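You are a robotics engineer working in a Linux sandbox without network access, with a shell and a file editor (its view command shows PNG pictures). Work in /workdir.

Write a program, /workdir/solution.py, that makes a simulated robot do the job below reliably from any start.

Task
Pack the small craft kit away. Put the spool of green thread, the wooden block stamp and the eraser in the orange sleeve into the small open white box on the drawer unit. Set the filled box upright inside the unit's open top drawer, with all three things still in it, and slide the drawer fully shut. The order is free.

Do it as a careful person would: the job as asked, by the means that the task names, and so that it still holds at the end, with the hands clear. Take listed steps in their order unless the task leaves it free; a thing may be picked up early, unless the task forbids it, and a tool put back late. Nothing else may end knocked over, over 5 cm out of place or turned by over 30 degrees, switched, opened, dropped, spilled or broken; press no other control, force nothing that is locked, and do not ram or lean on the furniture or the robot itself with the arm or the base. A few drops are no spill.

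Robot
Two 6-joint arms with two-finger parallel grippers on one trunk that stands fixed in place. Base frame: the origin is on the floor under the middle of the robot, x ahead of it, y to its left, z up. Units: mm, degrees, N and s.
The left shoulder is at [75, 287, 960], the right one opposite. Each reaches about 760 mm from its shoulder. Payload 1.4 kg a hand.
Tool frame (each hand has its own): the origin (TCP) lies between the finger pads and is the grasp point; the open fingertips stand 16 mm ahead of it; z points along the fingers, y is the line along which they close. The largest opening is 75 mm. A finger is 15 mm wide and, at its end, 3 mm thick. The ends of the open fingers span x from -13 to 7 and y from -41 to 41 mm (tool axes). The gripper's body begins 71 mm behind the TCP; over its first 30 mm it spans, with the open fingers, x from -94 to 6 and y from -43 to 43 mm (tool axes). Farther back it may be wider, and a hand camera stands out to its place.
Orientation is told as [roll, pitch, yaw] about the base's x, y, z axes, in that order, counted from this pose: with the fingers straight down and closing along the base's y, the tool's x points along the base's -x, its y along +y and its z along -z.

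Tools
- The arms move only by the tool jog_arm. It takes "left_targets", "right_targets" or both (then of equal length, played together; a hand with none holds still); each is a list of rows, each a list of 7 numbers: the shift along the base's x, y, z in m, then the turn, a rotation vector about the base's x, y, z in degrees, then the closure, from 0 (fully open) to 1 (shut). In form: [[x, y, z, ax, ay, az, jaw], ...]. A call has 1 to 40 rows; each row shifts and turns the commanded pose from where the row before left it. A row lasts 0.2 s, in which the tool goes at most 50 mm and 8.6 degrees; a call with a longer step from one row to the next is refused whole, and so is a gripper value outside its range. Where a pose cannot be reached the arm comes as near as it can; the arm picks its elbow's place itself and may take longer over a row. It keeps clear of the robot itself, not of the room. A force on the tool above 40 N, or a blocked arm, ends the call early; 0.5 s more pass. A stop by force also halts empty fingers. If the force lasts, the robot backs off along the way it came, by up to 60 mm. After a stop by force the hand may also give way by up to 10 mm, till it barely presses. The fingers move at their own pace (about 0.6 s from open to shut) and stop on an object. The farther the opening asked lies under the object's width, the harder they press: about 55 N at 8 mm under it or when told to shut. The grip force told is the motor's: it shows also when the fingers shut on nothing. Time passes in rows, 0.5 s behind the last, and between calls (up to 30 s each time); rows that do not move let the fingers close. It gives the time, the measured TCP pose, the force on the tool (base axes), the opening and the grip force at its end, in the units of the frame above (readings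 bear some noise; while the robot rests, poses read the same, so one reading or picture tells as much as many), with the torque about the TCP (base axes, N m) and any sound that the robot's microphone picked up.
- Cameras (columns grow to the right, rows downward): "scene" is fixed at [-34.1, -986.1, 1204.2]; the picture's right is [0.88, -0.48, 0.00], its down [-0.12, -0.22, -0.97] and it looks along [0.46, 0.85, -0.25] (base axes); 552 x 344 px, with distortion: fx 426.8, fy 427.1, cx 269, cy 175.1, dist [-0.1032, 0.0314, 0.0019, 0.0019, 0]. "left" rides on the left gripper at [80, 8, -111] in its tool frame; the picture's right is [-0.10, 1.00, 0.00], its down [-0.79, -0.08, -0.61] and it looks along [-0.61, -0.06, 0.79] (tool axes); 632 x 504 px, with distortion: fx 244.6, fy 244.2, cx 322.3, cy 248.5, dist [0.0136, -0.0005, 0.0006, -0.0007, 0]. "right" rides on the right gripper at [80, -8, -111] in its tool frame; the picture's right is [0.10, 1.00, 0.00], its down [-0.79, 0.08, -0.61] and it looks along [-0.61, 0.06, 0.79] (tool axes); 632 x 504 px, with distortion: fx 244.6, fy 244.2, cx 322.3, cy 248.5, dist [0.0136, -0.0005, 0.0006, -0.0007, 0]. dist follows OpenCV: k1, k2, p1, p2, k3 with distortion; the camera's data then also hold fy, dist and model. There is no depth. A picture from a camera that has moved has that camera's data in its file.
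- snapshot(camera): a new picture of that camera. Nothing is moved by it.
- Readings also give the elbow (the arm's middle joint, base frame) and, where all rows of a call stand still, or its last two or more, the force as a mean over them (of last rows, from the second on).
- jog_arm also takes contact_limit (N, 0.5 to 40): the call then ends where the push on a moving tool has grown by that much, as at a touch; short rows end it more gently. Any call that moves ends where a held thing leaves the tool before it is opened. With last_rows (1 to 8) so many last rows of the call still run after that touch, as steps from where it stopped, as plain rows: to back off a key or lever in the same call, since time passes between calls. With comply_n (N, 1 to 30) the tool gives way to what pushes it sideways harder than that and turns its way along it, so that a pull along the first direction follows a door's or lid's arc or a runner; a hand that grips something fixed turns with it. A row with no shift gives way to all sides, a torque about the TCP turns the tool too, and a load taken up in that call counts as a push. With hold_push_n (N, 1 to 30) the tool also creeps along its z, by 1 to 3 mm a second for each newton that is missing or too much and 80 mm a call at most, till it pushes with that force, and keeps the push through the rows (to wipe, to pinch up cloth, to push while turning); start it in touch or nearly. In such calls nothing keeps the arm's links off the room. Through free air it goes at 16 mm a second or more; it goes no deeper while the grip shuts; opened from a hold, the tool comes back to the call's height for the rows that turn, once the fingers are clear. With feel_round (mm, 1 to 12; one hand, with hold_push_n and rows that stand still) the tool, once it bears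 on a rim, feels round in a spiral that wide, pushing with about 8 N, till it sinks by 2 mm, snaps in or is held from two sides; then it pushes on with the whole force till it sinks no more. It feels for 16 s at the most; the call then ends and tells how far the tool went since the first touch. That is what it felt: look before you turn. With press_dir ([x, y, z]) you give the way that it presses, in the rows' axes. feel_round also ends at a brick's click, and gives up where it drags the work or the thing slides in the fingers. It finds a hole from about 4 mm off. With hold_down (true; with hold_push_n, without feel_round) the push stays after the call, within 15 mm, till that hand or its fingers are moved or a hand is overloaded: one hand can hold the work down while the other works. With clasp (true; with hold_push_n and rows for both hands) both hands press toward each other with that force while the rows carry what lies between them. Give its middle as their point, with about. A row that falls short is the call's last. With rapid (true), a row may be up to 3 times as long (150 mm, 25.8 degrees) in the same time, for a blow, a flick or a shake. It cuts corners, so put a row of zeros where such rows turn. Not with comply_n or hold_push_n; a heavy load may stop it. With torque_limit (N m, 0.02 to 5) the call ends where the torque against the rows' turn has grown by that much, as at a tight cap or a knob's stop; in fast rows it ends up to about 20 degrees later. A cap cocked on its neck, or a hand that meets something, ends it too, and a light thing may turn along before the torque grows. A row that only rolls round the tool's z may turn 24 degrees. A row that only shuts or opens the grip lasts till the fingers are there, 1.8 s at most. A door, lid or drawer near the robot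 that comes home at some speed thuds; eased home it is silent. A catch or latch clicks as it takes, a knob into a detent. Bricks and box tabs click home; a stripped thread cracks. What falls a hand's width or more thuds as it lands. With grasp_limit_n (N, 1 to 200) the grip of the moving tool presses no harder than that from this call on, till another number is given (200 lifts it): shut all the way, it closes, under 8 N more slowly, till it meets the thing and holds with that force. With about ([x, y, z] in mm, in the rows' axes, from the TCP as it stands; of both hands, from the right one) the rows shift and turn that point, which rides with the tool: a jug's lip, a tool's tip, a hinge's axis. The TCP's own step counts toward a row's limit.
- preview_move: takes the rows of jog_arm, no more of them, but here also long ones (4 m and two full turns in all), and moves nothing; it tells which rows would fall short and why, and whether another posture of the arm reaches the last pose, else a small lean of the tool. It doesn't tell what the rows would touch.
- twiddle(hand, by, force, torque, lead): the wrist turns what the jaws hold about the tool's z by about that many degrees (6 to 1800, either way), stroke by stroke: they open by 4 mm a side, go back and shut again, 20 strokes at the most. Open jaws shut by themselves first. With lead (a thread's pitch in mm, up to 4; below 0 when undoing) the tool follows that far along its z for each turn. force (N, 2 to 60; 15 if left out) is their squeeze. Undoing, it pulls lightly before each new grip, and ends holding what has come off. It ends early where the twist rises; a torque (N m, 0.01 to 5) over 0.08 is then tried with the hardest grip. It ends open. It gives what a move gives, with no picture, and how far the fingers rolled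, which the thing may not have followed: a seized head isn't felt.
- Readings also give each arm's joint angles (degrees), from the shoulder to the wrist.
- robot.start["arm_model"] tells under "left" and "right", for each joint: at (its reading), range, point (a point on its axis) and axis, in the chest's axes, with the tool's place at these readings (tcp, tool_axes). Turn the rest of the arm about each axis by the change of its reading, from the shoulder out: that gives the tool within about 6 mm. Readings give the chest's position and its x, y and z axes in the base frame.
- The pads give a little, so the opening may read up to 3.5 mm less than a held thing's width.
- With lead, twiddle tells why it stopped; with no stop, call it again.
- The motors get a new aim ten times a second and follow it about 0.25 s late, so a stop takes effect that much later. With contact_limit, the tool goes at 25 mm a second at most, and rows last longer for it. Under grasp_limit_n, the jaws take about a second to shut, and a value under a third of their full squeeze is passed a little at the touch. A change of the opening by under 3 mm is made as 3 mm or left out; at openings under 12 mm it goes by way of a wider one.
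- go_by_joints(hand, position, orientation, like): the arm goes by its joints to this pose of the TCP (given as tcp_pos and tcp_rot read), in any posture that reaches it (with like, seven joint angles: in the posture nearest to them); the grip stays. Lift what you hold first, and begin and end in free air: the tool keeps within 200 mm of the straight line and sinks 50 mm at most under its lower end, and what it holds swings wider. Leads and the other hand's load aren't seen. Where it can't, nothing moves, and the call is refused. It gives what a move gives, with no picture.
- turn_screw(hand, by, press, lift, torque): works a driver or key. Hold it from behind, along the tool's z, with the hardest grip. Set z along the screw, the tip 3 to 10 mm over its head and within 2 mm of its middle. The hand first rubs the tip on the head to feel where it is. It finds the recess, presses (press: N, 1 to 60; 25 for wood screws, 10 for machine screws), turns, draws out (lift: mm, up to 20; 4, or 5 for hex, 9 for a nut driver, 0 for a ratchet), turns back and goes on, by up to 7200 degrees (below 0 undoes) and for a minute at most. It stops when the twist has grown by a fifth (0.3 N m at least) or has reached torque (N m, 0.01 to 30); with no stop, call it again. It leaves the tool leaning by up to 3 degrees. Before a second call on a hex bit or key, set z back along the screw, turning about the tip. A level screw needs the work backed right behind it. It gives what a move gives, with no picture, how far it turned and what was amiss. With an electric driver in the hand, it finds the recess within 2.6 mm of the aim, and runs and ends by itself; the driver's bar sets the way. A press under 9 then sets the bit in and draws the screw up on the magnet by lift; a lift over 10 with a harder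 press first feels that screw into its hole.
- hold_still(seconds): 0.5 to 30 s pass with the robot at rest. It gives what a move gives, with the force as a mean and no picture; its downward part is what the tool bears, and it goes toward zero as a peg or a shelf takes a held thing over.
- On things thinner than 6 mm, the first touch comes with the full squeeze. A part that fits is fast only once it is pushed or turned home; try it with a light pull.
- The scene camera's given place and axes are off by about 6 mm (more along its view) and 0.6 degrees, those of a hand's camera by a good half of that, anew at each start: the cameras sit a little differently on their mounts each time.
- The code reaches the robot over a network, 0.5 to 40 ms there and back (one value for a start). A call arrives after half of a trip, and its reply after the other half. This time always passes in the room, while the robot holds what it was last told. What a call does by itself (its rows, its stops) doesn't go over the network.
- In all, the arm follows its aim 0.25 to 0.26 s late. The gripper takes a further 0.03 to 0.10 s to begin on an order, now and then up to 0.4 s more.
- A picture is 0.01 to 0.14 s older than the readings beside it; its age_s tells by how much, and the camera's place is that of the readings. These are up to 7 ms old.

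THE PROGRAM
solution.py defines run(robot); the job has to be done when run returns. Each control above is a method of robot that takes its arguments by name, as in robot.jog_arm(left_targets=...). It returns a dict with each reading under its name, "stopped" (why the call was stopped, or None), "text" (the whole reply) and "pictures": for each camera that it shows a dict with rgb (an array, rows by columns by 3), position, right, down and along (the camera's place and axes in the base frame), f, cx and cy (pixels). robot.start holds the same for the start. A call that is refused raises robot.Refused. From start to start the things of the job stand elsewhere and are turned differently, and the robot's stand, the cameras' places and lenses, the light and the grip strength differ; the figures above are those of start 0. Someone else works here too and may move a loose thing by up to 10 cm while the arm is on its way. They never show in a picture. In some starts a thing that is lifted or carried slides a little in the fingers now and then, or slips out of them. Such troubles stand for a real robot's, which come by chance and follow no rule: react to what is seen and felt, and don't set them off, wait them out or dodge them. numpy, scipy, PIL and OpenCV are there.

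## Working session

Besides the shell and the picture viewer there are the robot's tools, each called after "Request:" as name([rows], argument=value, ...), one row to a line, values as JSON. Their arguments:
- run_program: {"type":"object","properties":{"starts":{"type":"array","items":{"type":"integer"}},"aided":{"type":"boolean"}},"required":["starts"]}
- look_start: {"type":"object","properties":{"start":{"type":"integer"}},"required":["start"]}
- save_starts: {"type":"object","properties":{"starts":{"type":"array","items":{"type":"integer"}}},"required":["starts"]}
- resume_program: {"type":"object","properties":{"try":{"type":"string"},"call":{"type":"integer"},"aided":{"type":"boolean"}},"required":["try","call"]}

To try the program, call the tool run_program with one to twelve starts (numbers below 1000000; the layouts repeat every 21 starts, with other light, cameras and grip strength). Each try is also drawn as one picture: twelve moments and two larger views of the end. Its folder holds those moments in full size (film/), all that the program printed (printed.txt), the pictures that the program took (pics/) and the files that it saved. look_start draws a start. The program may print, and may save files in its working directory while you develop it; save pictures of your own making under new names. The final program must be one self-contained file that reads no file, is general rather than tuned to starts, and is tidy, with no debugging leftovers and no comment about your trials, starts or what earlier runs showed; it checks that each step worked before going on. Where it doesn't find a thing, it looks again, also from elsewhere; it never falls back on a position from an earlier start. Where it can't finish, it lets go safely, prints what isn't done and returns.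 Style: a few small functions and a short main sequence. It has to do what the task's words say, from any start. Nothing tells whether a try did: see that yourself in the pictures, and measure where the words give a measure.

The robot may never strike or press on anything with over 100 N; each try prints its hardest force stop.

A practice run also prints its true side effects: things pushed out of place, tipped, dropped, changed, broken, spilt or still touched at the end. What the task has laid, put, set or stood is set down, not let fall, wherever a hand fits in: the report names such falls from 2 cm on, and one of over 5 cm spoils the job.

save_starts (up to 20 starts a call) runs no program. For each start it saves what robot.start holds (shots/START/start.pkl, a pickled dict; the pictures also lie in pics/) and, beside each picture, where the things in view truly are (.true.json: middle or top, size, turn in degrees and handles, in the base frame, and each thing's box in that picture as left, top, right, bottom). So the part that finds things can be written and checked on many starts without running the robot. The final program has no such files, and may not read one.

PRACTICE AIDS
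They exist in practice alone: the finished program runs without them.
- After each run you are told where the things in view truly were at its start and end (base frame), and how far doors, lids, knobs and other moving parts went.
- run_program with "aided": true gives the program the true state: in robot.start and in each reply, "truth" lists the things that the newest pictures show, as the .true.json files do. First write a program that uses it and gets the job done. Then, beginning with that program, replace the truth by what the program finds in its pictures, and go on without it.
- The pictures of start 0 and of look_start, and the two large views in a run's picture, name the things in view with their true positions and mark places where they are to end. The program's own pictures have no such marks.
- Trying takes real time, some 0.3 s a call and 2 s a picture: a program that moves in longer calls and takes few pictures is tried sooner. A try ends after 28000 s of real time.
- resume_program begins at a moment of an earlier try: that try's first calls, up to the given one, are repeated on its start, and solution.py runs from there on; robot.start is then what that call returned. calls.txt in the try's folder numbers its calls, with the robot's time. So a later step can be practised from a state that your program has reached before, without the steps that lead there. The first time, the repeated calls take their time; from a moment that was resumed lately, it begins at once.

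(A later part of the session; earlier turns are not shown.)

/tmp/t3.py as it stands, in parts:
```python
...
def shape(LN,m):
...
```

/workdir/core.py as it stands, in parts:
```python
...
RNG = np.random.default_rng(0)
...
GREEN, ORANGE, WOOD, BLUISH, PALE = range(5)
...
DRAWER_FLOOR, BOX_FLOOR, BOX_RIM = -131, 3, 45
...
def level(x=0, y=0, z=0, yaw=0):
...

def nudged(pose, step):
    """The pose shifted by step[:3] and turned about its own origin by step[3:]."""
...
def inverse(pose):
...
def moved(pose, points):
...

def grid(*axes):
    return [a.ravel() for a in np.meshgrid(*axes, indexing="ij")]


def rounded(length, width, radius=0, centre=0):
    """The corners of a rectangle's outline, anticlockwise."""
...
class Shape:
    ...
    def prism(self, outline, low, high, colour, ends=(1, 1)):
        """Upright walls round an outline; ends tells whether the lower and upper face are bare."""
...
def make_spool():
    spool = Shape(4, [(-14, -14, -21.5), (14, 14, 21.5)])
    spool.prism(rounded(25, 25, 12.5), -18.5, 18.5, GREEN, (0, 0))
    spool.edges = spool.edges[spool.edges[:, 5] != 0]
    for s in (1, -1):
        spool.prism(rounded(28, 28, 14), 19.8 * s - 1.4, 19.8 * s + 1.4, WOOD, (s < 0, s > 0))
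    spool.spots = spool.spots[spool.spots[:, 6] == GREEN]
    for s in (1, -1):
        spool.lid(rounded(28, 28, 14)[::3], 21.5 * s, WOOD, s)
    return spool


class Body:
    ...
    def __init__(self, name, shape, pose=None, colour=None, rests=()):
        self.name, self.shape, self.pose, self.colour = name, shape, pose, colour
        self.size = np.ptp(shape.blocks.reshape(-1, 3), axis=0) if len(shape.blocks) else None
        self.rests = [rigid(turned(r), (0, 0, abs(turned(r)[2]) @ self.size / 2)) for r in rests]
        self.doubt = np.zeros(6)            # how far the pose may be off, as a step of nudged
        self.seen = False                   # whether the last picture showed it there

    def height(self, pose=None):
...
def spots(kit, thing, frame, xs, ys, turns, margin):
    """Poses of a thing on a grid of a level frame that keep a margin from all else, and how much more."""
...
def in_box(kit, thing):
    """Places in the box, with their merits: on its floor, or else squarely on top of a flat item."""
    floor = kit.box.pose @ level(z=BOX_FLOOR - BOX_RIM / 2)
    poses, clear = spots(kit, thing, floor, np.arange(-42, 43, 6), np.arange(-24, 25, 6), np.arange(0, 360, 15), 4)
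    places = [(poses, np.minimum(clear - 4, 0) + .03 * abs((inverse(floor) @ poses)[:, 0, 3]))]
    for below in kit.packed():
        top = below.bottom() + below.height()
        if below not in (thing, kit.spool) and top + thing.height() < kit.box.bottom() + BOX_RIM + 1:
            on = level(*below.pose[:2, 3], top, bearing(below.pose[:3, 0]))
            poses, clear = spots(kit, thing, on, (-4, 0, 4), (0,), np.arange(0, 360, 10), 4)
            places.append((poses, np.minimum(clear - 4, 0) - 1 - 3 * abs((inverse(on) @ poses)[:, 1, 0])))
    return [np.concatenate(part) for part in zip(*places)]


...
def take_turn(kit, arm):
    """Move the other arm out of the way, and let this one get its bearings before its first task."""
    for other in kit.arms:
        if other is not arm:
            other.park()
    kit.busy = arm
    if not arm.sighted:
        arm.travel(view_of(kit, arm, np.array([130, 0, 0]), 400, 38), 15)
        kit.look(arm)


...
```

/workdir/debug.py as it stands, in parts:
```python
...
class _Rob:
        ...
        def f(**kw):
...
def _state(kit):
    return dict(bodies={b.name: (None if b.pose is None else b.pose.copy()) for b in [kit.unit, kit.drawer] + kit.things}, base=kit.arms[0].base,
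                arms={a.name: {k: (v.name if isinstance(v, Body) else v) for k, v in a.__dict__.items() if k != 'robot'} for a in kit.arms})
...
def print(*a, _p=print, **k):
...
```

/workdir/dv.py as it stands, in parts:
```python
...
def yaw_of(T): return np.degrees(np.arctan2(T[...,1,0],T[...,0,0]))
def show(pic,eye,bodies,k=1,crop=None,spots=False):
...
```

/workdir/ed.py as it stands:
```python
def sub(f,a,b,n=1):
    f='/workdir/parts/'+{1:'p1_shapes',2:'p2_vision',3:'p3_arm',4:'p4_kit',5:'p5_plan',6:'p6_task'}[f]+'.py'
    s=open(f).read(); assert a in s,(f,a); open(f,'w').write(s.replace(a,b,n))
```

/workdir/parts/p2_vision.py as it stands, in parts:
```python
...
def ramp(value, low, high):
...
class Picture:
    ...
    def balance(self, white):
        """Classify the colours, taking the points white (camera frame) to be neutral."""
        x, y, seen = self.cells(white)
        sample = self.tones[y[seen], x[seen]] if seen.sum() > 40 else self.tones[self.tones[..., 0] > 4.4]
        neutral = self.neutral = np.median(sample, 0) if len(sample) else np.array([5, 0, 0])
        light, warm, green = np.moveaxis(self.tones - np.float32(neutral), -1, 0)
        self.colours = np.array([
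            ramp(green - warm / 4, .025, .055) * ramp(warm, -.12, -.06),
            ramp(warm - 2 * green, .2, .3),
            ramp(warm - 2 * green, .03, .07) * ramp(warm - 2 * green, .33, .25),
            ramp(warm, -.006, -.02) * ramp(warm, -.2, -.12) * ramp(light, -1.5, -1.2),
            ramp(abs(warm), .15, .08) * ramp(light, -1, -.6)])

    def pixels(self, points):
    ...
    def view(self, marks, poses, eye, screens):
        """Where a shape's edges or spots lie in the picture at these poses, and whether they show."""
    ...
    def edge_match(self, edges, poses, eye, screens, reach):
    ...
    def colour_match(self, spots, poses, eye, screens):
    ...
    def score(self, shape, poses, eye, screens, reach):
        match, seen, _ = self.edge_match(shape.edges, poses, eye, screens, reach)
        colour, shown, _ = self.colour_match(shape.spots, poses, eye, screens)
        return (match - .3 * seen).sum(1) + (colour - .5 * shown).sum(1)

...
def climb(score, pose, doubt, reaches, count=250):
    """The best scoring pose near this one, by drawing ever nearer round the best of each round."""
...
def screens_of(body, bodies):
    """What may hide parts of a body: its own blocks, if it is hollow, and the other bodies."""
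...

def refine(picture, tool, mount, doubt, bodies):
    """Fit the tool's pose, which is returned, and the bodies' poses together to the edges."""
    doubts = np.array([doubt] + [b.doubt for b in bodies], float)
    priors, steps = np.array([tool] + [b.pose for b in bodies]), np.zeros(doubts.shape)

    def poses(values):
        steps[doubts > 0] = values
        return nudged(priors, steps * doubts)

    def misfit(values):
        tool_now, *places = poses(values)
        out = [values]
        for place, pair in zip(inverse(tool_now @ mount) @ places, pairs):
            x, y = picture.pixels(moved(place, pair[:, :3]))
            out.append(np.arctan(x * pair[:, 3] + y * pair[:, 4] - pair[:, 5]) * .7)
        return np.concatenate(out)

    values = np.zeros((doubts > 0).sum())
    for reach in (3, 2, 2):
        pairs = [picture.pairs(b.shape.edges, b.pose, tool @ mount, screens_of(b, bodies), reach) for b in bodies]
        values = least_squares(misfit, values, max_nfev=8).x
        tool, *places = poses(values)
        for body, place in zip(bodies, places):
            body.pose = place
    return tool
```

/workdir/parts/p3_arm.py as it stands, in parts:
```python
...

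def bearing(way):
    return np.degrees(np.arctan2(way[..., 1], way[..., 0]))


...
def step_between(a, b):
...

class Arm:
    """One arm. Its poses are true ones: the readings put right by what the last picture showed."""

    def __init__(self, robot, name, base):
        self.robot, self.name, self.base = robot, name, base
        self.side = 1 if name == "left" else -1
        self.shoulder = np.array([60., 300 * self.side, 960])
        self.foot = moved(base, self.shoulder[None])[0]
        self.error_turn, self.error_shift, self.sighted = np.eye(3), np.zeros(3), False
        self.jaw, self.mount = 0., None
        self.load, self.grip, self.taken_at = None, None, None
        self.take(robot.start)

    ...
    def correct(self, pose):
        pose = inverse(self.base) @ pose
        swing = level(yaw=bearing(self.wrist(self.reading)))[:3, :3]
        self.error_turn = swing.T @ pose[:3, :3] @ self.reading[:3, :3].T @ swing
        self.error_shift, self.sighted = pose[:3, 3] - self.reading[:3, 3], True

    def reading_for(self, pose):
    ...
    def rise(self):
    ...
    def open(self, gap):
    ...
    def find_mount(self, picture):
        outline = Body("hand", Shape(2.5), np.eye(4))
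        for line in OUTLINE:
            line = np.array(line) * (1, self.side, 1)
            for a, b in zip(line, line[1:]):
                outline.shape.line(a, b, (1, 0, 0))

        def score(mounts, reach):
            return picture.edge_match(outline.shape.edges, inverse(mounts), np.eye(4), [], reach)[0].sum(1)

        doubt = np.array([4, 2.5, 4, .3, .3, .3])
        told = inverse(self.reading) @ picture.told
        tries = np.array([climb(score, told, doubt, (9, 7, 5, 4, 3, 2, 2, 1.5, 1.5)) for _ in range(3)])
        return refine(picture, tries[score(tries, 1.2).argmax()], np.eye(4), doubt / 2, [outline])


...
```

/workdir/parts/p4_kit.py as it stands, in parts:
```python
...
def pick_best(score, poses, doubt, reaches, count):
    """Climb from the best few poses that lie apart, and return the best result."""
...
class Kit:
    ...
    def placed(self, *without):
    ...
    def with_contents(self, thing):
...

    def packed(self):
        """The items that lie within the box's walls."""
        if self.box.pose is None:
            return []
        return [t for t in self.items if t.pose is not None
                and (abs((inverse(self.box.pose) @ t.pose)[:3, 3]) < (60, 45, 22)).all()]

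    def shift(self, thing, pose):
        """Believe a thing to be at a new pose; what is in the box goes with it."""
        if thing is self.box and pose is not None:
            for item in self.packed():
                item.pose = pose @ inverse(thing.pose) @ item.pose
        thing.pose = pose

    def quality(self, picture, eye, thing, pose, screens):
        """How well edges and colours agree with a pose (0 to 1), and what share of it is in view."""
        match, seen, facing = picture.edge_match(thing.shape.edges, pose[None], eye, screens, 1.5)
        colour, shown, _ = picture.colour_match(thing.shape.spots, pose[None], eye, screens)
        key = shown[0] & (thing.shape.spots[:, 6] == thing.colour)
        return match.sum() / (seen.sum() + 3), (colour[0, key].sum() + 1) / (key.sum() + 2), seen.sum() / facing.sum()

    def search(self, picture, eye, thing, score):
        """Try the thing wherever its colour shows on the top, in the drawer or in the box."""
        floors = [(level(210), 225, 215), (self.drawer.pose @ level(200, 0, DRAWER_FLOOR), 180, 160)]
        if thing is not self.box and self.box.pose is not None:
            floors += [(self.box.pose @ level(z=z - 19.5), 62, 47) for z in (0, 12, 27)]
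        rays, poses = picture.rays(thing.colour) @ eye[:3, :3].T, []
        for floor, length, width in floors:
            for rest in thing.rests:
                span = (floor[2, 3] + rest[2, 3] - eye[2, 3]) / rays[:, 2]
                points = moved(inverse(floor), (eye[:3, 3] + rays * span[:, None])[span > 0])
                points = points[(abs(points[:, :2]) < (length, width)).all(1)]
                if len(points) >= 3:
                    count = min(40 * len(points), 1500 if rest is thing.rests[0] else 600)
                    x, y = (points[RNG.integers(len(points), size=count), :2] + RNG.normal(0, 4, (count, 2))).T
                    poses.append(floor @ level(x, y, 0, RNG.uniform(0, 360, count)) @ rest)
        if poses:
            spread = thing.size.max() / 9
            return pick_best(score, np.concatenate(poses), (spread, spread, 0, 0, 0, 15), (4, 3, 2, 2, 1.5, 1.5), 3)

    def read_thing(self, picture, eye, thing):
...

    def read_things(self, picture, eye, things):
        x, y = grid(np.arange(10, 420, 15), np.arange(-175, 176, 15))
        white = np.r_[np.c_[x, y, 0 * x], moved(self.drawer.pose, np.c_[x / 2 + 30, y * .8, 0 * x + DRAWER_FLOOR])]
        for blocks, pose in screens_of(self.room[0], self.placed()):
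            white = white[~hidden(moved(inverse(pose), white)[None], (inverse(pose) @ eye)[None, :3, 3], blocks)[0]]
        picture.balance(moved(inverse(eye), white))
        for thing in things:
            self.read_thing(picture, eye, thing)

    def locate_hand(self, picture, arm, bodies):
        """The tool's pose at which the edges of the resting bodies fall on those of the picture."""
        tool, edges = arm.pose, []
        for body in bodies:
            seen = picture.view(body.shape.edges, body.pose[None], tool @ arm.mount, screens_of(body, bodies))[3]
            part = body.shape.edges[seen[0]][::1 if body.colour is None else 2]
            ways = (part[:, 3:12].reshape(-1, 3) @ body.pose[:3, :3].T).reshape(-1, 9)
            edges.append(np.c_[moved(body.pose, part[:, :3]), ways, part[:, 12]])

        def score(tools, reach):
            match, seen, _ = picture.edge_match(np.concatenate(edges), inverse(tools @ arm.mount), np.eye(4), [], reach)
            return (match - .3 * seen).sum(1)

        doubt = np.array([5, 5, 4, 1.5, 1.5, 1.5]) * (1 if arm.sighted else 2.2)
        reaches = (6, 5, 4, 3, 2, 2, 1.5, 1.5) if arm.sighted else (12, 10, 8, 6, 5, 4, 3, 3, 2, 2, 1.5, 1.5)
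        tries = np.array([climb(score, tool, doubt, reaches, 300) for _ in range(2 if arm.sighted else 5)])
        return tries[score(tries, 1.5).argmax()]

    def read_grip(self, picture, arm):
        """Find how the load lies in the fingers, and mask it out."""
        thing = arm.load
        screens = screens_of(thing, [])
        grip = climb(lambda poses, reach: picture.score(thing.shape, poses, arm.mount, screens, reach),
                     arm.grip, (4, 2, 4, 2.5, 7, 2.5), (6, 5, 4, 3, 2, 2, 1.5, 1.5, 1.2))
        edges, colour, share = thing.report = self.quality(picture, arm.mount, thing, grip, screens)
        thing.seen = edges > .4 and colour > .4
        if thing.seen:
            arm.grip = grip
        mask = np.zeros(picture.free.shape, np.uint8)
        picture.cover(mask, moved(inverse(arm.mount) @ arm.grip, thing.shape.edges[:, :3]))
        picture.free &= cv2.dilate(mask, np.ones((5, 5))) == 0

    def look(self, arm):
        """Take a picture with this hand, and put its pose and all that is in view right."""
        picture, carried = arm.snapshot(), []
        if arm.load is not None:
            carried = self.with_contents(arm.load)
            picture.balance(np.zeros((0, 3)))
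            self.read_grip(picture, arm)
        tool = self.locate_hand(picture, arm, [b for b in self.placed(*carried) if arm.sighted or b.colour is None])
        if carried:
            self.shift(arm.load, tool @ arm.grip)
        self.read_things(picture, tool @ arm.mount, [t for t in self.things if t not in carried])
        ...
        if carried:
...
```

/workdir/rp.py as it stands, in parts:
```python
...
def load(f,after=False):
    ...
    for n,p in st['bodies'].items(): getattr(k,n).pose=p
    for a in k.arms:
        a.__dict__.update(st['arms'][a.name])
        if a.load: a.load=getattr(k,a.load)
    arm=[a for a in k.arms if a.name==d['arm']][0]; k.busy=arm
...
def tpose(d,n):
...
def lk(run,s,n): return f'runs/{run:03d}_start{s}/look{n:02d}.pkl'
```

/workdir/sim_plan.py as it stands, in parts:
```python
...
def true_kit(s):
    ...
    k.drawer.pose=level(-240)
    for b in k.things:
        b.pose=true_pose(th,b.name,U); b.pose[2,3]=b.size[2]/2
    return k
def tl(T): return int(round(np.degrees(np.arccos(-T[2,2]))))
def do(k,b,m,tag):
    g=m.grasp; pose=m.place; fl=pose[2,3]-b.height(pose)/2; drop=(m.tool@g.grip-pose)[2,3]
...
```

View /workdir/viz/a.png

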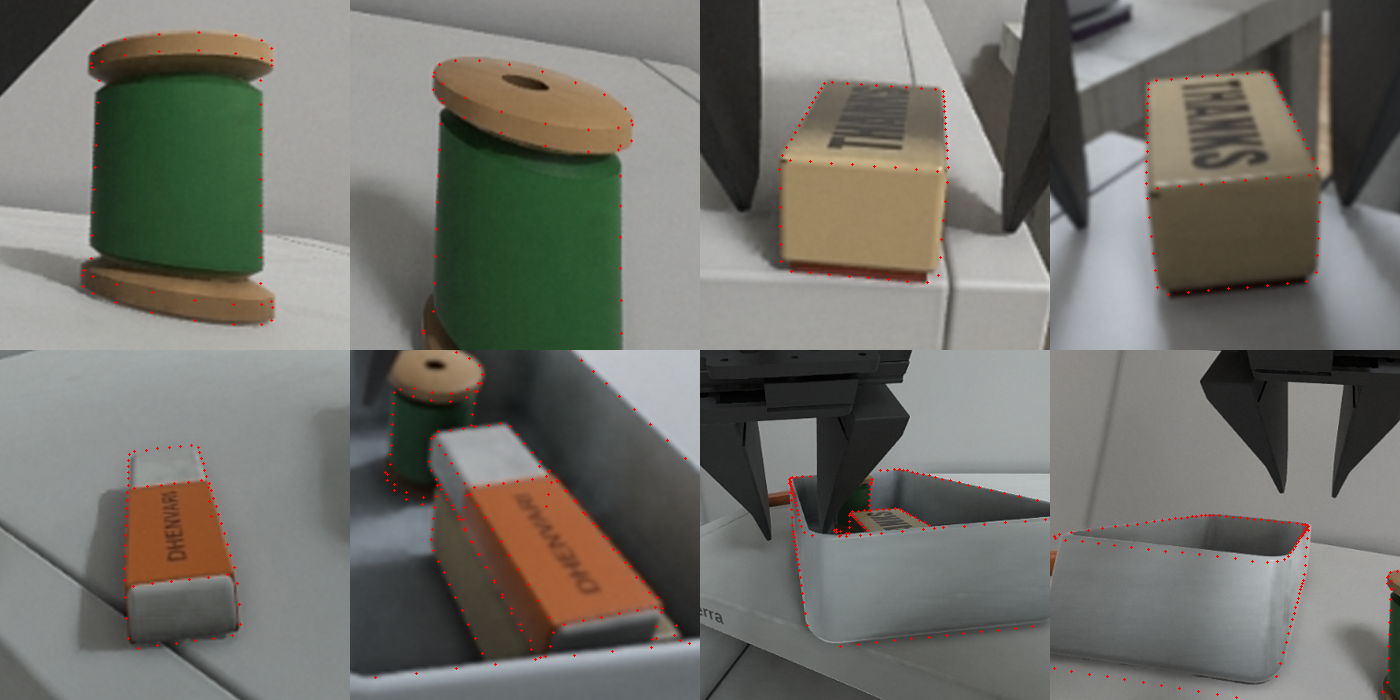

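```bash
cd /workdir && grep -h 'gap [0-4]\.' runs/009_start0/log.txt | head -3; grep -h 'gap [0-4]\.' runs/009_start14/log.txt | head -3; grep -h ' jog ' runs/009_*/log.txt | grep -v 'gap [0-9.]* *$' | head -5
python - <<'E'
from ed import sub
sub(1,"spool.prism(rounded(25, 25, 12.5), -18.5, 18.5, GREEN, (0, 0))","spool.prism(rounded(26, 26, 13), -14, 14, GREEN, (0, 0))")
sub(1,'''        self.doubt = np.zeros(6)            # how far the pose may be off, as a step of nudged
''','''        self.doubt = 8                      # how far the pose may be off
        self.inside = None                  # an item's pose in the box's frame, once it is in there
''')
sub(2,"ramp(warm, -.006, -.02) * ramp(warm, -.2, -.12) * ramp(light, -1.5, -1.2),","ramp(warm - green, -.006, -.02) * ramp(green, .05, .03) * ramp(light, -1.7, -1.4),")
sub(2,"ramp(abs(warm), .15, .08) * ramp(light, -1, -.6)])","ramp(abs(warm), .15, .08) * ramp(light, -1.6, -1.2)])")
sub(2,"neutral = self.neutral = np","neutral = np")
sub(2,'''        return (match - .3 * seen).sum(1) + (colour - .5 * shown).sum(1)''','''        return (match - .3 * seen).sum(1) + (colour - .5 * shown) @ np.where(shape.spots[:, 6] == BLUISH, .3, 1)''')
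s=open('parts/p2_vision.py').read()
s=s[:s.index('def refine(')]+'''def refine(picture, mount, bodies, poses, priors, doubts):
    """Fit the poses of the tool and of the bodies together to the edges, each held by its prior."""
    doubts = np.array(doubts, float)
    free = doubts > 0
    steps = np.array([step_between(prior, pose) for prior, pose in zip(priors, poses)]) / np.where(free, doubts, 1)

    def posed(values):
        steps[free] = values
        return nudged(np.array(priors), steps * doubts)

    def misfit(values):
        tool, *places = posed(values)
        out = [values]
        for place, pair in zip(inverse(tool @ mount) @ places, pairs):
            x, y = picture.pixels(moved(place, pair[:, :3]))
            out.append(np.arctan(x * pair[:, 3] + y * pair[:, 4] - pair[:, 5]) * .6)
        return np.concatenate(out)

    screens = [screens_of(body, bodies) for body in bodies]
    for reach in (3, 2, 2):
        pairs = [picture.pairs(body.shape.edges, pose, poses[0] @ mount, screen, reach)
                 for body, pose, screen in zip(bodies, poses[1:], screens)]
        poses = posed(least_squares(misfit, steps[free], max_nfev=8).x)
    return poses
'''
open('parts/p2_vision.py','w').write(s)
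s=open('parts/p3_arm.py').read()
a=s.index('def bearing('); b=s.index('class Arm')
helpers=s[a:b]; open('parts/p3_arm.py','w').write(s[:a]+s[b:])
sub(1,'def grid(',helpers+'def grid(')
sub(3,'''        return refine(picture, tries[score(tries, 1.2).argmax()], np.eye(4), doubt / 2, [outline])''','''        poses = [tries[score(tries, 1.2).argmax()], outline.pose]
        return refine(picture, np.eye(4), [outline], poses, poses, [doubt / 2, 0 * doubt])[0]''')
sub(3,"self.error_turn, self.error_shift, self.sighted = np.eye(3), np.zeros(3), False","self.error_turn, self.error_shift, self.sighted_at = np.eye(3), np.zeros(3), None")
sub(3,'''        self.error_shift, self.sighted = pose[:3, 3] - self.reading[:3, 3], True
''','''        self.error_shift, self.sighted_at = pose[:3, 3] - self.reading[:3, 3], self.reading

    def doubt(self):
        """How far the pose may be off, which grows with the way gone since the last picture."""
        if self.sighted_at is None:
            return np.repeat([11, 3.3], 3)
        step = step_between(self.sighted_at, self.reading)
        way = min(np.linalg.norm(step[:3]) / 400 + np.linalg.norm(step[3:]) / 90, 1)
        return np.repeat([1.7 + 3.3 * way, .4 + way], 3)
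''')
sub(6,"if not arm.sighted:","if arm.sighted_at is None:")
s=open('parts/p4_kit.py').read()
a=s.index('    def packed(self):'); b=s.index('    def read_things(')
s=s[:a]+'''    def packed(self):
        return [item for item in self.items if item.inside is not None]

    def shift(self, thing, pose):
        """Believe a thing to be at a new pose, or None for unknown; what is in the box goes with it."""
        thing.pose, thing.inside = pose, None
        if thing is not self.box and pose is not None and self.box.pose is not None:
            inside = inverse(self.box.pose) @ pose
            if (abs(inside[:3, 3]) < (60, 45, 22)).all():
                inside[2, 3] = max(inside[2, 3], BOX_FLOOR - BOX_RIM / 2 + thing.height(inside) / 2)
                thing.inside = inside
        for item in self.packed():
            item.pose = None if self.box.pose is None else self.box.pose @ item.inside

    def quality(self, picture, eye, thing, pose, screens):
        """How well edges and colours agree with a pose (0 to 1), and what share of it is in view."""
        match, seen, facing = picture.edge_match(thing.shape.edges, pose[None], eye, screens, 1.5)
        colour, shown, _ = picture.colour_match(thing.shape.spots, pose[None], eye, screens)
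        edges, kinds = match.sum() / (seen.sum() + 3), thing.shape.spots[:, 6]
        parts = [colour[0, shown[0] & (kinds == kind)] for kind in (GREEN, ORANGE, WOOD)]
        colour = min([(part.sum() + 1) / (len(part) + 2) for part in parts if len(part) > 2], default=edges - .1)
        return edges, colour, seen.sum() / facing.sum()

    def search(self, picture, eye, thing, score):
        """Try the thing wherever its colour shows on the top, in the drawer or in the box."""
        floors = [(level(210), 210, 200), (self.drawer.pose @ level(200, 0, DRAWER_FLOOR), 180, 160)]
        if thing is not self.box and self.box.pose is not None:
            floors = [(self.box.pose @ level(z=z - 19.5), 56, 41) for z in (0, 12, 27)] + floors * (thing.inside is None)
        rays, poses = picture.rays(thing.colour) @ eye[:3, :3].T, []
        for floor, length, width in floors:
            for rest in thing.rests:
                span = (floor[2, 3] + rest[2, 3] - eye[2, 3]) / rays[:, 2]
                points = moved(inverse(floor), (eye[:3, 3] + rays * span[:, None])[span > 0])
                points = points[(abs(points[:, :2]) < (length, width)).all(1)]
                if len(points) >= 3 and eye[2, 3] > floor[2, 3] + 2 * rest[2, 3] + 15:
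                    count = min(40 * len(points), 1500 if rest is thing.rests[0] else 600)
                    x, y = (points[RNG.integers(len(points), size=count), :2] + RNG.normal(0, 4, (count, 2))).T
                    poses.append(floor @ level(x, y, 0, RNG.uniform(0, 360, count)) @ rest)
        if poses:
            spread = thing.size.max() / 9
            return pick_best(score, np.concatenate(poses), (spread, spread, 0, 0, 0, 15), (4, 3, 2, 2, 1.5, 1.5), 3)

    def read_thing(self, picture, eye, thing):
        """Check a thing where it is believed to be; unless it clearly is there, look for it."""
        screens = screens_of(thing, self.placed(*self.with_contents(thing)))
        pose, (edges, colour, share), thing.seen = thing.pose, (0, 0, 1), False

        def score(poses, reach):
            usual = poses[:, 2, 2] > .9
            return picture.score(thing.shape, poses, eye, screens, reach) * np.where(usual, 1, .85)

        if pose is not None:
            _, first_colour, first_share = self.quality(picture, eye, thing, pose, screens)
            if first_share < .25:
                return
            pose = climb(score, pose, (4, 4, 0, 0, 0, 4), (4, 3, 2, 1.5, 1.5), 120)
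            edges, colour, share = thing.report = self.quality(picture, eye, thing, pose, screens)
            thing.seen = min(edges, colour) > .42 and edges + colour > 1.05 and share > .25
        if min(edges, colour) < .6 and (share > .5 or not thing.seen):
            other = self.search(picture, eye, thing, score)
            if other is not None and (pose is None or np.diff(score(np.array([pose, other]), 1.5))[0] > 4):
                new_edges, new_colour, new_share = thing.report = self.quality(picture, eye, thing, other, screens)
                if min(new_edges, new_colour) > .52 and new_share > (.65 if thing is self.box else .45):
                    pose, thing.seen, thing.doubt = other, True, 8
        if thing.seen:
            if thing is not self.eraser and thing.pose is not None and pose[:3, 0] @ thing.pose[:3, 0] < 0:
                pose = nudged(pose, (0, 0, 0, 0, 0, 180))
            self.shift(thing, pose)
        elif thing.pose is not None and first_share > .5 and max(first_colour, colour) < .3:
            self.shift(thing, None)

'''+s[b:]
a=s.index('        doubt = np.array([5, 5, 4'); b=s.index('    def read_grip(')
s=s[:a]+'''        first = arm.sighted_at is None
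        reaches = (12, 10, 8, 6, 5, 4, 3, 3, 2, 2, 1.5, 1.5) if first else (6, 5, 4, 3, 2, 2, 1.5, 1.5)
        tries = np.array([climb(score, tool, arm.doubt(), reaches, 300) for _ in range(5 if first else 2)])
        return tries[score(tries, 1.5).argmax()]

'''+s[b:]
a=s.index('        tool = self.locate_hand(')
s=s[:a]+'''        priors = {body: body.pose for body in self.placed(*carried)}
        tool = self.locate_hand(picture, arm, [b for b in priors if b.colour is None or b.doubt < 8])
        if carried:
            self.shift(arm.load, tool @ arm.grip)
        resting = [thing for thing in self.things if thing not in carried]
        self.read_things(picture, tool @ arm.mount, resting)
        seen = [thing for thing in resting if thing.seen]
        bodies = [self.unit, self.drawer] + seen
        tool, _, self.drawer.pose, *poses = refine(
            picture, arm.mount, bodies, [tool] + [body.pose for body in bodies],
            [arm.pose, self.unit.pose, self.drawer.pose] + [priors[t] if t.doubt < 8 and t in priors else t.pose for t in seen],
            [arm.doubt(), np.zeros(6), np.eye(6)[0]] + [t.doubt * np.array([1, 1, 0, 0, 0, 1]) for t in seen])
        arm.correct(tool)
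        for thing, pose in zip(seen, poses):
            self.shift(thing, pose)
            thing.doubt = 2.5
        if carried:
            self.shift(arm.load, arm.pose @ arm.grip)
        return picture
'''
s=s.replace("thing.seen = edges > .4 and colour > .4","thing.seen = min(edges, colour) > .4")
open('parts/p4_kit.py','w').write(s)
sub(5,"top + thing.height() < kit","top + 2 * resting(thing)[2, 3] < kit")
sub(6,'''            for thing in things:
                thing.pose = None
        arm.rise()''','''            for thing in things:
                kit.shift(thing, None)
        arm.rise()''')
E
sed -i "s/return dict(bodies=/return dict(extra={b.name: (b.doubt, b.inside) for b in kit.things}, bodies=/" debug.py
python - <<'E'
s=open('/workdir/rp.py').read()
s=s.replace("    for a in k.arms:\n        a.__dict__","    for b in k.things:\n        if 'extra' in st: b.doubt,b.inside=st['extra'][b.name]\n        else: k.shift(b,b.pose); b.doubt=2.5\n    for a in k.arms:\n        a.__dict__")
s=s.replace("        if a.load:","        if 'sighted' in st['arms'][a.name]: a.sighted_at=level(z=100)@a.reading if a.sighted else None\n        if a.load:")
s+='''
def beliefs(k,d):
    out=[]
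    for b in k.things:
        s=b.name[:3]+('+' if b.seen else '-')
        if hasattr(b,'report'): s+='[%.0f %.0f %.0f]'%tuple(np.array(b.report)*10); del b.report
        T=tpose(d,b.name)
        if b.pose is None: s+='None'
        elif T is not None: s+='e(%.0f,%.0f,%.0f y%.0f%s)'%(*(b.pose-T)[:3,3],0 if b is k.spool else (yaw_of(b.pose)-yaw_of(T)+90)%180-90,'' if b.pose[2,2]>.99 else ' L%.0f'%np.degrees(np.arccos(b.pose[2,2])))
        out.append(s)
    return ' '.join(out)
def replay(f,draw=False):
    k,arm,d=load(f); before=arm.pose; t=time.time(); pic=k.look(arm)
    print(f[5:-4],'%.1fs'%(time.time()-t),np.round(step_between(before,arm.pose),1),beliefs(k,d),'dr%.0f'%k.drawer.pose[0,3],flush=True)
    return show(pic,arm.pose@arm.mount,k.placed())[::-1,::-1] if draw else None
if __name__=='__main__':
    import sys
    ims=[replay(lk(int(sys.argv[1]),sys.argv[2],int(n)),True) for n in sys.argv[3:]]
    c=2 if len(ims)<=4 else 3
    while len(ims)%c: ims.append(ims[0]*0)
    im=np.vstack([np.hstack(ims[i:i+c]) for i in range(0,len(ims),c)])
    cv2.imwrite('viz/a.png',im if c==2 else cv2.resize(im,None,fx=.75,fy=.75,interpolation=cv2.INTER_AREA))
'''
open('/workdir/rp.py','w').write(s)
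E
python rp.py 9 0 1 9 11 22 26 35 36 39 41 & python rp.py 9 14 7 48 51 52 57 60; wait
```

```text
[   93|  67]   #62 jog r n3 d[0. 0. 0.] r0 -> [730.1 -47.8 823.3] F[ 9.   3.4 -0.6] gap 2.2 
[   94|  68]   #63 jog r n5 d[-3.3 -1.3 80. ] r0 -> [726.  -50.9 891.3] F[-2.7 -1.5 -3.9] gap 2.2 
[   97|  69]   #64 jog r n8 d[-114.3   13.9   -3.7] r14 -> [612.3 -40.9 893.4] F[ 6.2  2.7 -3.1] gap 2.2 
[  437| 318]   #272 jog l n3 d[0. 0. 0.] r0 -> [531.1 377.6 816.3] F[0.3 0.9 2.2] gap 2.3 
[  439| 319]   #273 jog l n4 d[ 0.  0. 80.] r0 -> [523.2 377.3 875.7] F[-5.1 -0.4 -3.9] gap 2.3 
[  588| 468]   #345 jog l n3 d[0. 0. 0.] r0 -> [524.4 376.7 815.1] F[-2.9 -0.4  0.2] gap 2.3 
009_start14/look07 1.7s [ 2.4  2.5  0.3  1.4 -1.3  0.7] box-e(2,3,0 y-0) sta+[8 6 10]e(-2,-0,0 y-1) era-e(1,2,0 y0) spo-e(2,0,-0 y0) dr-240
009_start14/look48 1.2s [-4.   0.5 -2.   0.   0.9 -0.6] box+[8 7 9]e(1,3,0 y-0) sta+[7 8 6]e(0,-0,-0 y0) era+[8 9 10]e(1,0,-1 y0) spo+[6 9 7]e(0,1,-1 y0) dr-233
009_start0/look01 3.1s [ 3.1 -8.6 -0.9 -0.6  1.   0.4] box+[8 7 9]e(4,3,0 y1) sta+[9 10 10]e(1,-0,0 y-1) era+[7 9 10]e(-13,18,0 y3) spo+[8 9 10]e(3,-0,0 y0) dr-242
009_start0/look09 1.0s [ 0.6 -1.2 -3.4 -0.5  0.2  0.1] box+[8 7 9]e(4,0,0 y-1) sta-e(1,-1,1 y1) era-e(4,1,-0 y1) spo+[7 9 7]e(-0,-1,0 y0) dr-242
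009_start0/look11 1.4s [ 0.5  0.4 -1.4 -0.5 -0.   0.3] box+[8 7 9]e(3,0,0 y-1) sta-e(1,-1,1 y1) era-e(3,1,-0 y2) spo+[7 9 7]e(-0,-1,0 y0) dr-242
009_start0/look22 1.1s [-0.4 -0.1 -0.9 -0.1  0.  -0. ] box+[8 7 4]e(4,2,1 y2) sta-e(5,0,-0 y2) era-e(3,1,-0 y3) spo+[7 10 10]e(3,-1,0 y0) dr-242
009_start14/look51 5.0s [ 2.1 -1.3 -0.3 -1.3  0.2 -0.9] box+[8 7 9]e(1,2,0 y0) sta-[5 4 10]None era+[8 9 10]e(1,-1,-1 y-2) spo+[7 9 8]e(3,-3,-2 y0) dr-233
009_start0/look26 1.4s [-0.5 -2.7 -1.3  0.1  0.1 -0.1] box+[8 7 4]e(5,2,0 y2) sta-e(5,-0,-0 y2) era-e(3,1,-0 y1) spo-[5 9 6]None dr-242
009_start0/look35 1.2s [ 0.7  0.8 -1.7  0.2 -0.1  0.3] box+[9 8 8]e(3,2,1 y0) sta+[7 8 4]e(5,2,-0 y-0) era-e(-129,-159,3 y-10) spo-e(4,2,-0 y0) dr-242
009_start14/look52 2.5s [-0.1 -2.9  1.  -0.1  0.3 -0.4] box+[9 8 8]e(1,4,0 y-0) sta-[5 4 8]None era+[7 9 10]e(2,0,-1 y-1) spo+[6 6 6]e(2,-2,-2 y0) dr-233
009_start0/look36 1.1s [-0.3 -0.6 -1.5 -0.4  0.4 -0.3] box+[9 8 6]e(14,-5,16 y0) sta-e(17,-6,16 y-0) era-e(-138,-156,87 y-10) spo-e(15,-5,16 y0) dr-242
009_start0/look39 1.2s [ 0.7 -3.1  1.1  0.2  1.  -0. ] box+[8 7 6]e(0,3,0 y-0) sta-e(3,-3,-0 y1) era+[7 9 10]e(2,2,0 y-0) spo+[6 8 5]e(2,1,-1 y0) dr-242
009_start14/look57 2.4s [ 1.   2.1 -1.  -0.1  0.2  0.2] box+[8 7 8]e(2,2,0 y0) sta+[6 8 3]e(1,-4,-0 y-1) era+[8 9 10]e(0,0,-1 y0) spo+[6 6 5]e(1,-3,-2 y0) dr-233
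009_start0/look41 2.3s [-0.9  3.8  3.3  0.1  0.3 -0.1] box+[8 7 8]e(5,-4,0 y0) sta+[8 8 6]e(3,-6,-0 y1) era+[8 7 9]e(1,-2,-2 y-3 L9) spo+[8 9 6]e(3,-4,-1 y0) dr-242
009_start14/look60 3.2s [-4.2  0.1 -1.6  0.2  0.9 -0.4] box+[8 7 9]e(1,4,0 y0) sta+[6 8 5]e(2,-3,-0 y-1) era+[8 10 9]e(0,1,-1 y-1) spo+[6 9 7]e(1,-2,-2 y0) dr-233
```

```bash
cd /workdir && grep -B4 -A5 'LOOK 36' runs/009_start0/log.txt | cut -c1-200; python rp.py 9 0 35 36; cat runs/009_start0/pics/*036*.json 2>/dev/null | head -30; python - <<'E'
from rp import *
for n in (34,35,36):
    d=pickle.load(open(lk(9,0,n),'rb')); print({k:v for k,v in d['data'].items() if k in('age_s','position')}, d['truth']['storage box'])
E
```

```text
[  268| 202]  lower to (44,78,34 t35 h30) left [-0.6 -0.6  0.6 -0.1  0.1 -0.2]
[  269| 203]   #186 jog l n3 d[0. 0. 0.] r0 -> [571.3  35.9 823.9] F[ 4.1 -1.2  0.6] gap 2.2 
[  271| 204]   #187 jog l n5 d[-6.6  4.3 80. ] r0 -> [564.1  41.  910.9] F[-7.7  4.9 -3.8] gap 2.2 
[  271| 204] PRINT Starting afresh: lost sight of the box or its place
[  271| 206] LOOK 36 l (24,83,113 t33 h31) corr[-13.9  -0.5  -7.8   1.    2.7   0.2] box+[9 6 6](53,43,97 y30)e(1,-5,7 y-0) sta+(33,30,92 y29)e(4,-6,7 y-1) era-(25,-0,82 y126)e(-152,-155,76 y-11) spo+
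[  273| 207]   #189 jog l n3 d[ 18.1  -2.9 -13.4] r3 -> [581.7  34.5 897.9] F[-0.9 -0.9  0. ] gap 2.2 
[  275| 209]   #190 jog l n8 d[  3.5   1.7 -66.2] r1 -> [582.9  36.3 825. ] F[11.4 -8.7  1.1] gap 2.2 
[  276| 209]   #191 jog l n1 d[ 2.3 -0.1  6.7] r1 -> [582.4  36.9 825.7] F[ 2.  -2.1 -2.2] gap 2.2 
[  276| 210]   #192 jog l n1 d[ 2.8 -0.7  6. ] r1 -> [585.6  35.  831.7] F[11.1 -8.1 -1.7] gap 2.2 
[  276| 210]  lower to (45,79,33 t35 h30) left [-0.4  1.2 -0.   0.1  0.3  0.1]
009_start0/look35 1.0s [ 0.5  0.6 -1.7  0.2 -0.1  0.1] box+[9 8 8]e(3,2,1 y0) sta+[8 7 3]e(4,2,-0 y-0) era-e(-130,-160,3 y-10) spo-e(3,1,-0 y0) dr-242
009_start0/look36 0.9s [-0.3 -0.6 -1.5 -0.3  0.4 -0.3] box+[9 8 6]e(13,-5,17 y0) sta-e(17,-5,16 y-0) era-e(-138,-155,88 y-10) spo-e(15,-5,16 y0) dr-242
{"position": [433.1, -193.2, 951.1], "right": [-0.0759, 0.9949, -0.066], "down": [0.4568, 0.0936, 0.8846], "along": [0.8863, 0.037, -0.4616], "f": 244.6, "cx": 322.3, "cy": 248.5, "fy": 244.2, "dist": [0.0136, -0.0005, 0.0006, -0.0007, 0], "model": "radial", "age_s": 0.087}{'position': array([449.7, -15.3, 908.6]), 'age_s': 0.104} {'name': 'storage box', 'centre': [602.0, 7.0, 802.0], 'size': [130.0, 100.0, 45.0], 'yaw': -150.0, 'tilt': 0, 'foot_top_z': [780.0, 825.0]}
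{'position': array([451.7, -19.7, 862.9]), 'age_s': 0.085} {'name': 'storage box', 'centre': [602.0, 7.0, 802.0], 'size': [130.0, 100.0, 45.0], 'yaw': -150.0, 'tilt': 0, 'foot_top_z': [780.0, 825.0]}
{'position': array([443.4, -14.1, 950.3]), 'age_s': 0.099} {'name': 'storage box', 'centre': [583.0, 18.0, 870.0], 'size': [130.0, 100.0, 45.0], 'yaw': -150.0, 'tilt': 3, 'foot_top_z': [843.0, 897.0]}
```

View /workdir/viz/a.png

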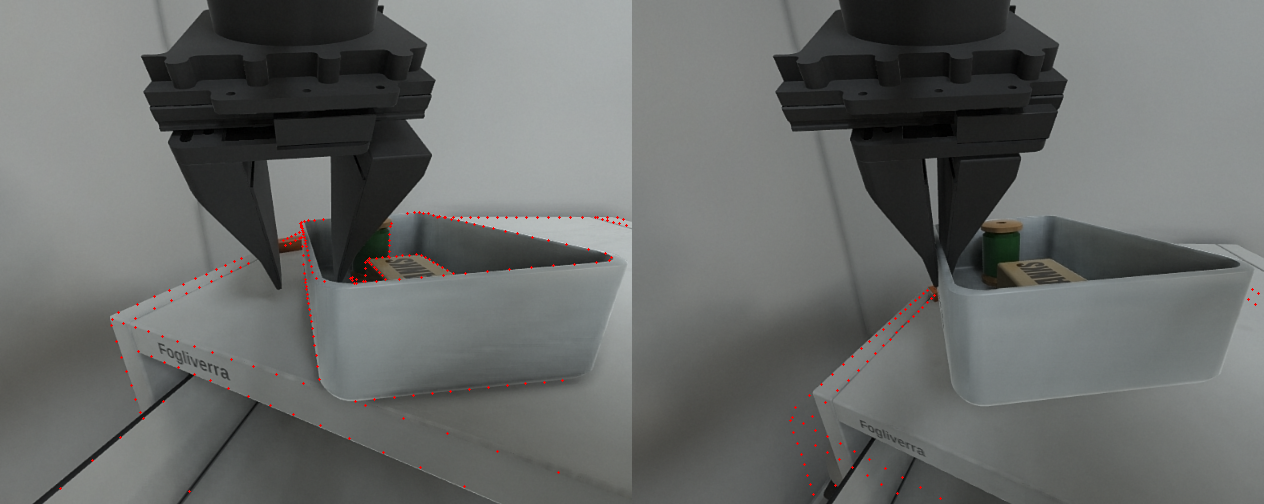

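```bash
cd /workdir && sed -n '184,192p' runs/009_start0/calls.txt | cut -c1-400; cat kin.py | head -40; grep -n "def ik" -A22 lib0.py
```

```text
184 265.0 s snapshot
185 267.7 s jog_arm
186 269.1 s jog_arm
187 270.6 s jog_arm
188 270.6 s snapshot
189 272.7 s jog_arm
190 274.9 s jog_arm
191 275.6 s jog_arm
192 276.4 s jog_arm
import numpy as np
from scipy.spatial.transform import Rotation as Rot
R0=np.diag([-1.,1,-1])
def rot_from_rpy(rpy): return Rot.from_euler('xyz',rpy,degrees=True).as_matrix()@R0
def rpy_from_rot(R): return Rot.from_matrix(R@R0.T).as_euler('xyz',degrees=True)
def fk(model,q,chest=(0,0,960)):
    R=np.eye(3); t=np.zeros(3); pts=[]
    for a,p,q0,qi in zip(model['axis'],model['point'],model['at'],q):
        a=np.array(a,float); p=np.array(p,float)
        pts.append(R@p+t+chest)
        if not a.any(): continue
        Ri=Rot.from_rotvec(a/np.linalg.norm(a)*np.radians(qi-q0)).as_matrix()
        t=R@(p-Ri@p)+t; R=R@Ri
    return R@np.array(model['tcp'])+t+chest, R@np.array(model['tool_axes']).T, pts
if __name__=='__main__':
    import pickle
    np.set_printoptions(precision=2,suppress=True)
    for s in (0,1,2,3,15):
        d=pickle.load(open(f'shots/{s}/start.pkl','rb'))
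        for h in('left','right'):
            m=d['arm_model'][h]
            p,R,pts=fk(m,[0,0,0,0,0,90,0],(0,0,0))
            print(s,h,p,R.ravel(),np.array(pts)[[1,3,4,5,6]].ravel(), m['at'])
            print('   ',np.abs(np.array(m['tool_axes']).T-rot_from_rpy(d[h+'_tcp_rot'])).max(),np.abs(np.array(m['tool_axes'])-rot_from_rpy(d[h+'_tcp_rot'])).max())
8:def ik(hand,p,R):
9-    w2=np.asarray(p,float)-44*R[:,0]-166.3*R[:,2]-BASE[hand]
10-    q1=np.arctan2(w2[1],w2[0]); e=np.array([np.cos(q1),np.sin(q1),0]); a=np.array([-e[1],e[0],0])
11-    z=R[:,2]; side=np.arcsin(z@a); d=z-(z@a)*a; d/=np.linalg.norm(d)
12-    w1=w2-74*d; r=w1@e-20; h=w1[2]; L=np.hypot(r,h)
13-    c=np.clip((L*L-264**2-252.24**2)/(2*264*252.24),-1,1); bend=np.arccos(c)
14-    q2=np.arctan2(r,h)-np.arctan2(252.24*np.sin(bend),264+252.24*c)
15-    q3=bend+np.arctan2(60,245)
16-    q4=np.arctan2(d@e,d[2])%(2*np.pi)-q2-q3
17-    x0=np.cross(a,d); y0=np.cross(z,x0)
18-    q6=np.arctan2(R[:,0]@y0,R[:,0]@x0)
19-    return np.degrees([q1,q2,q3,q4,side,q6]),L
20-class Arm:
21-    def __init__(s,robot,hand):
22-        s.robot=robot; s.hand=hand; s.jaw=0.; s.take(robot.start)
23-    def take(s,r):
24-        s.r=r; s.p=np.array(r[s.hand+'_tcp_pos']); s.R=rot_from_rpy(r[s.hand+'_tcp_rot']); s.q=r[s.hand+'_joint angles']
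25-        s.f=np.array(r[s.hand+'_contact_force']); s.gap=r[s.hand+'_finger_gap']
26-    def rows(s,rows,**k):
27-        r=s.robot.jog_arm(**{s.hand+'_targets':[[float(v) for v in x] for x in rows]},**k); s.take(r); return r
28-    def move(s,p,R=None,step=35,astep=6,**k):
29-        R=s.R if R is None else R
30-        dp=np.asarray(p,float)-s.p; dr=np.degrees(Rot.from_matrix(R@s.R.T).as_rotvec())
```

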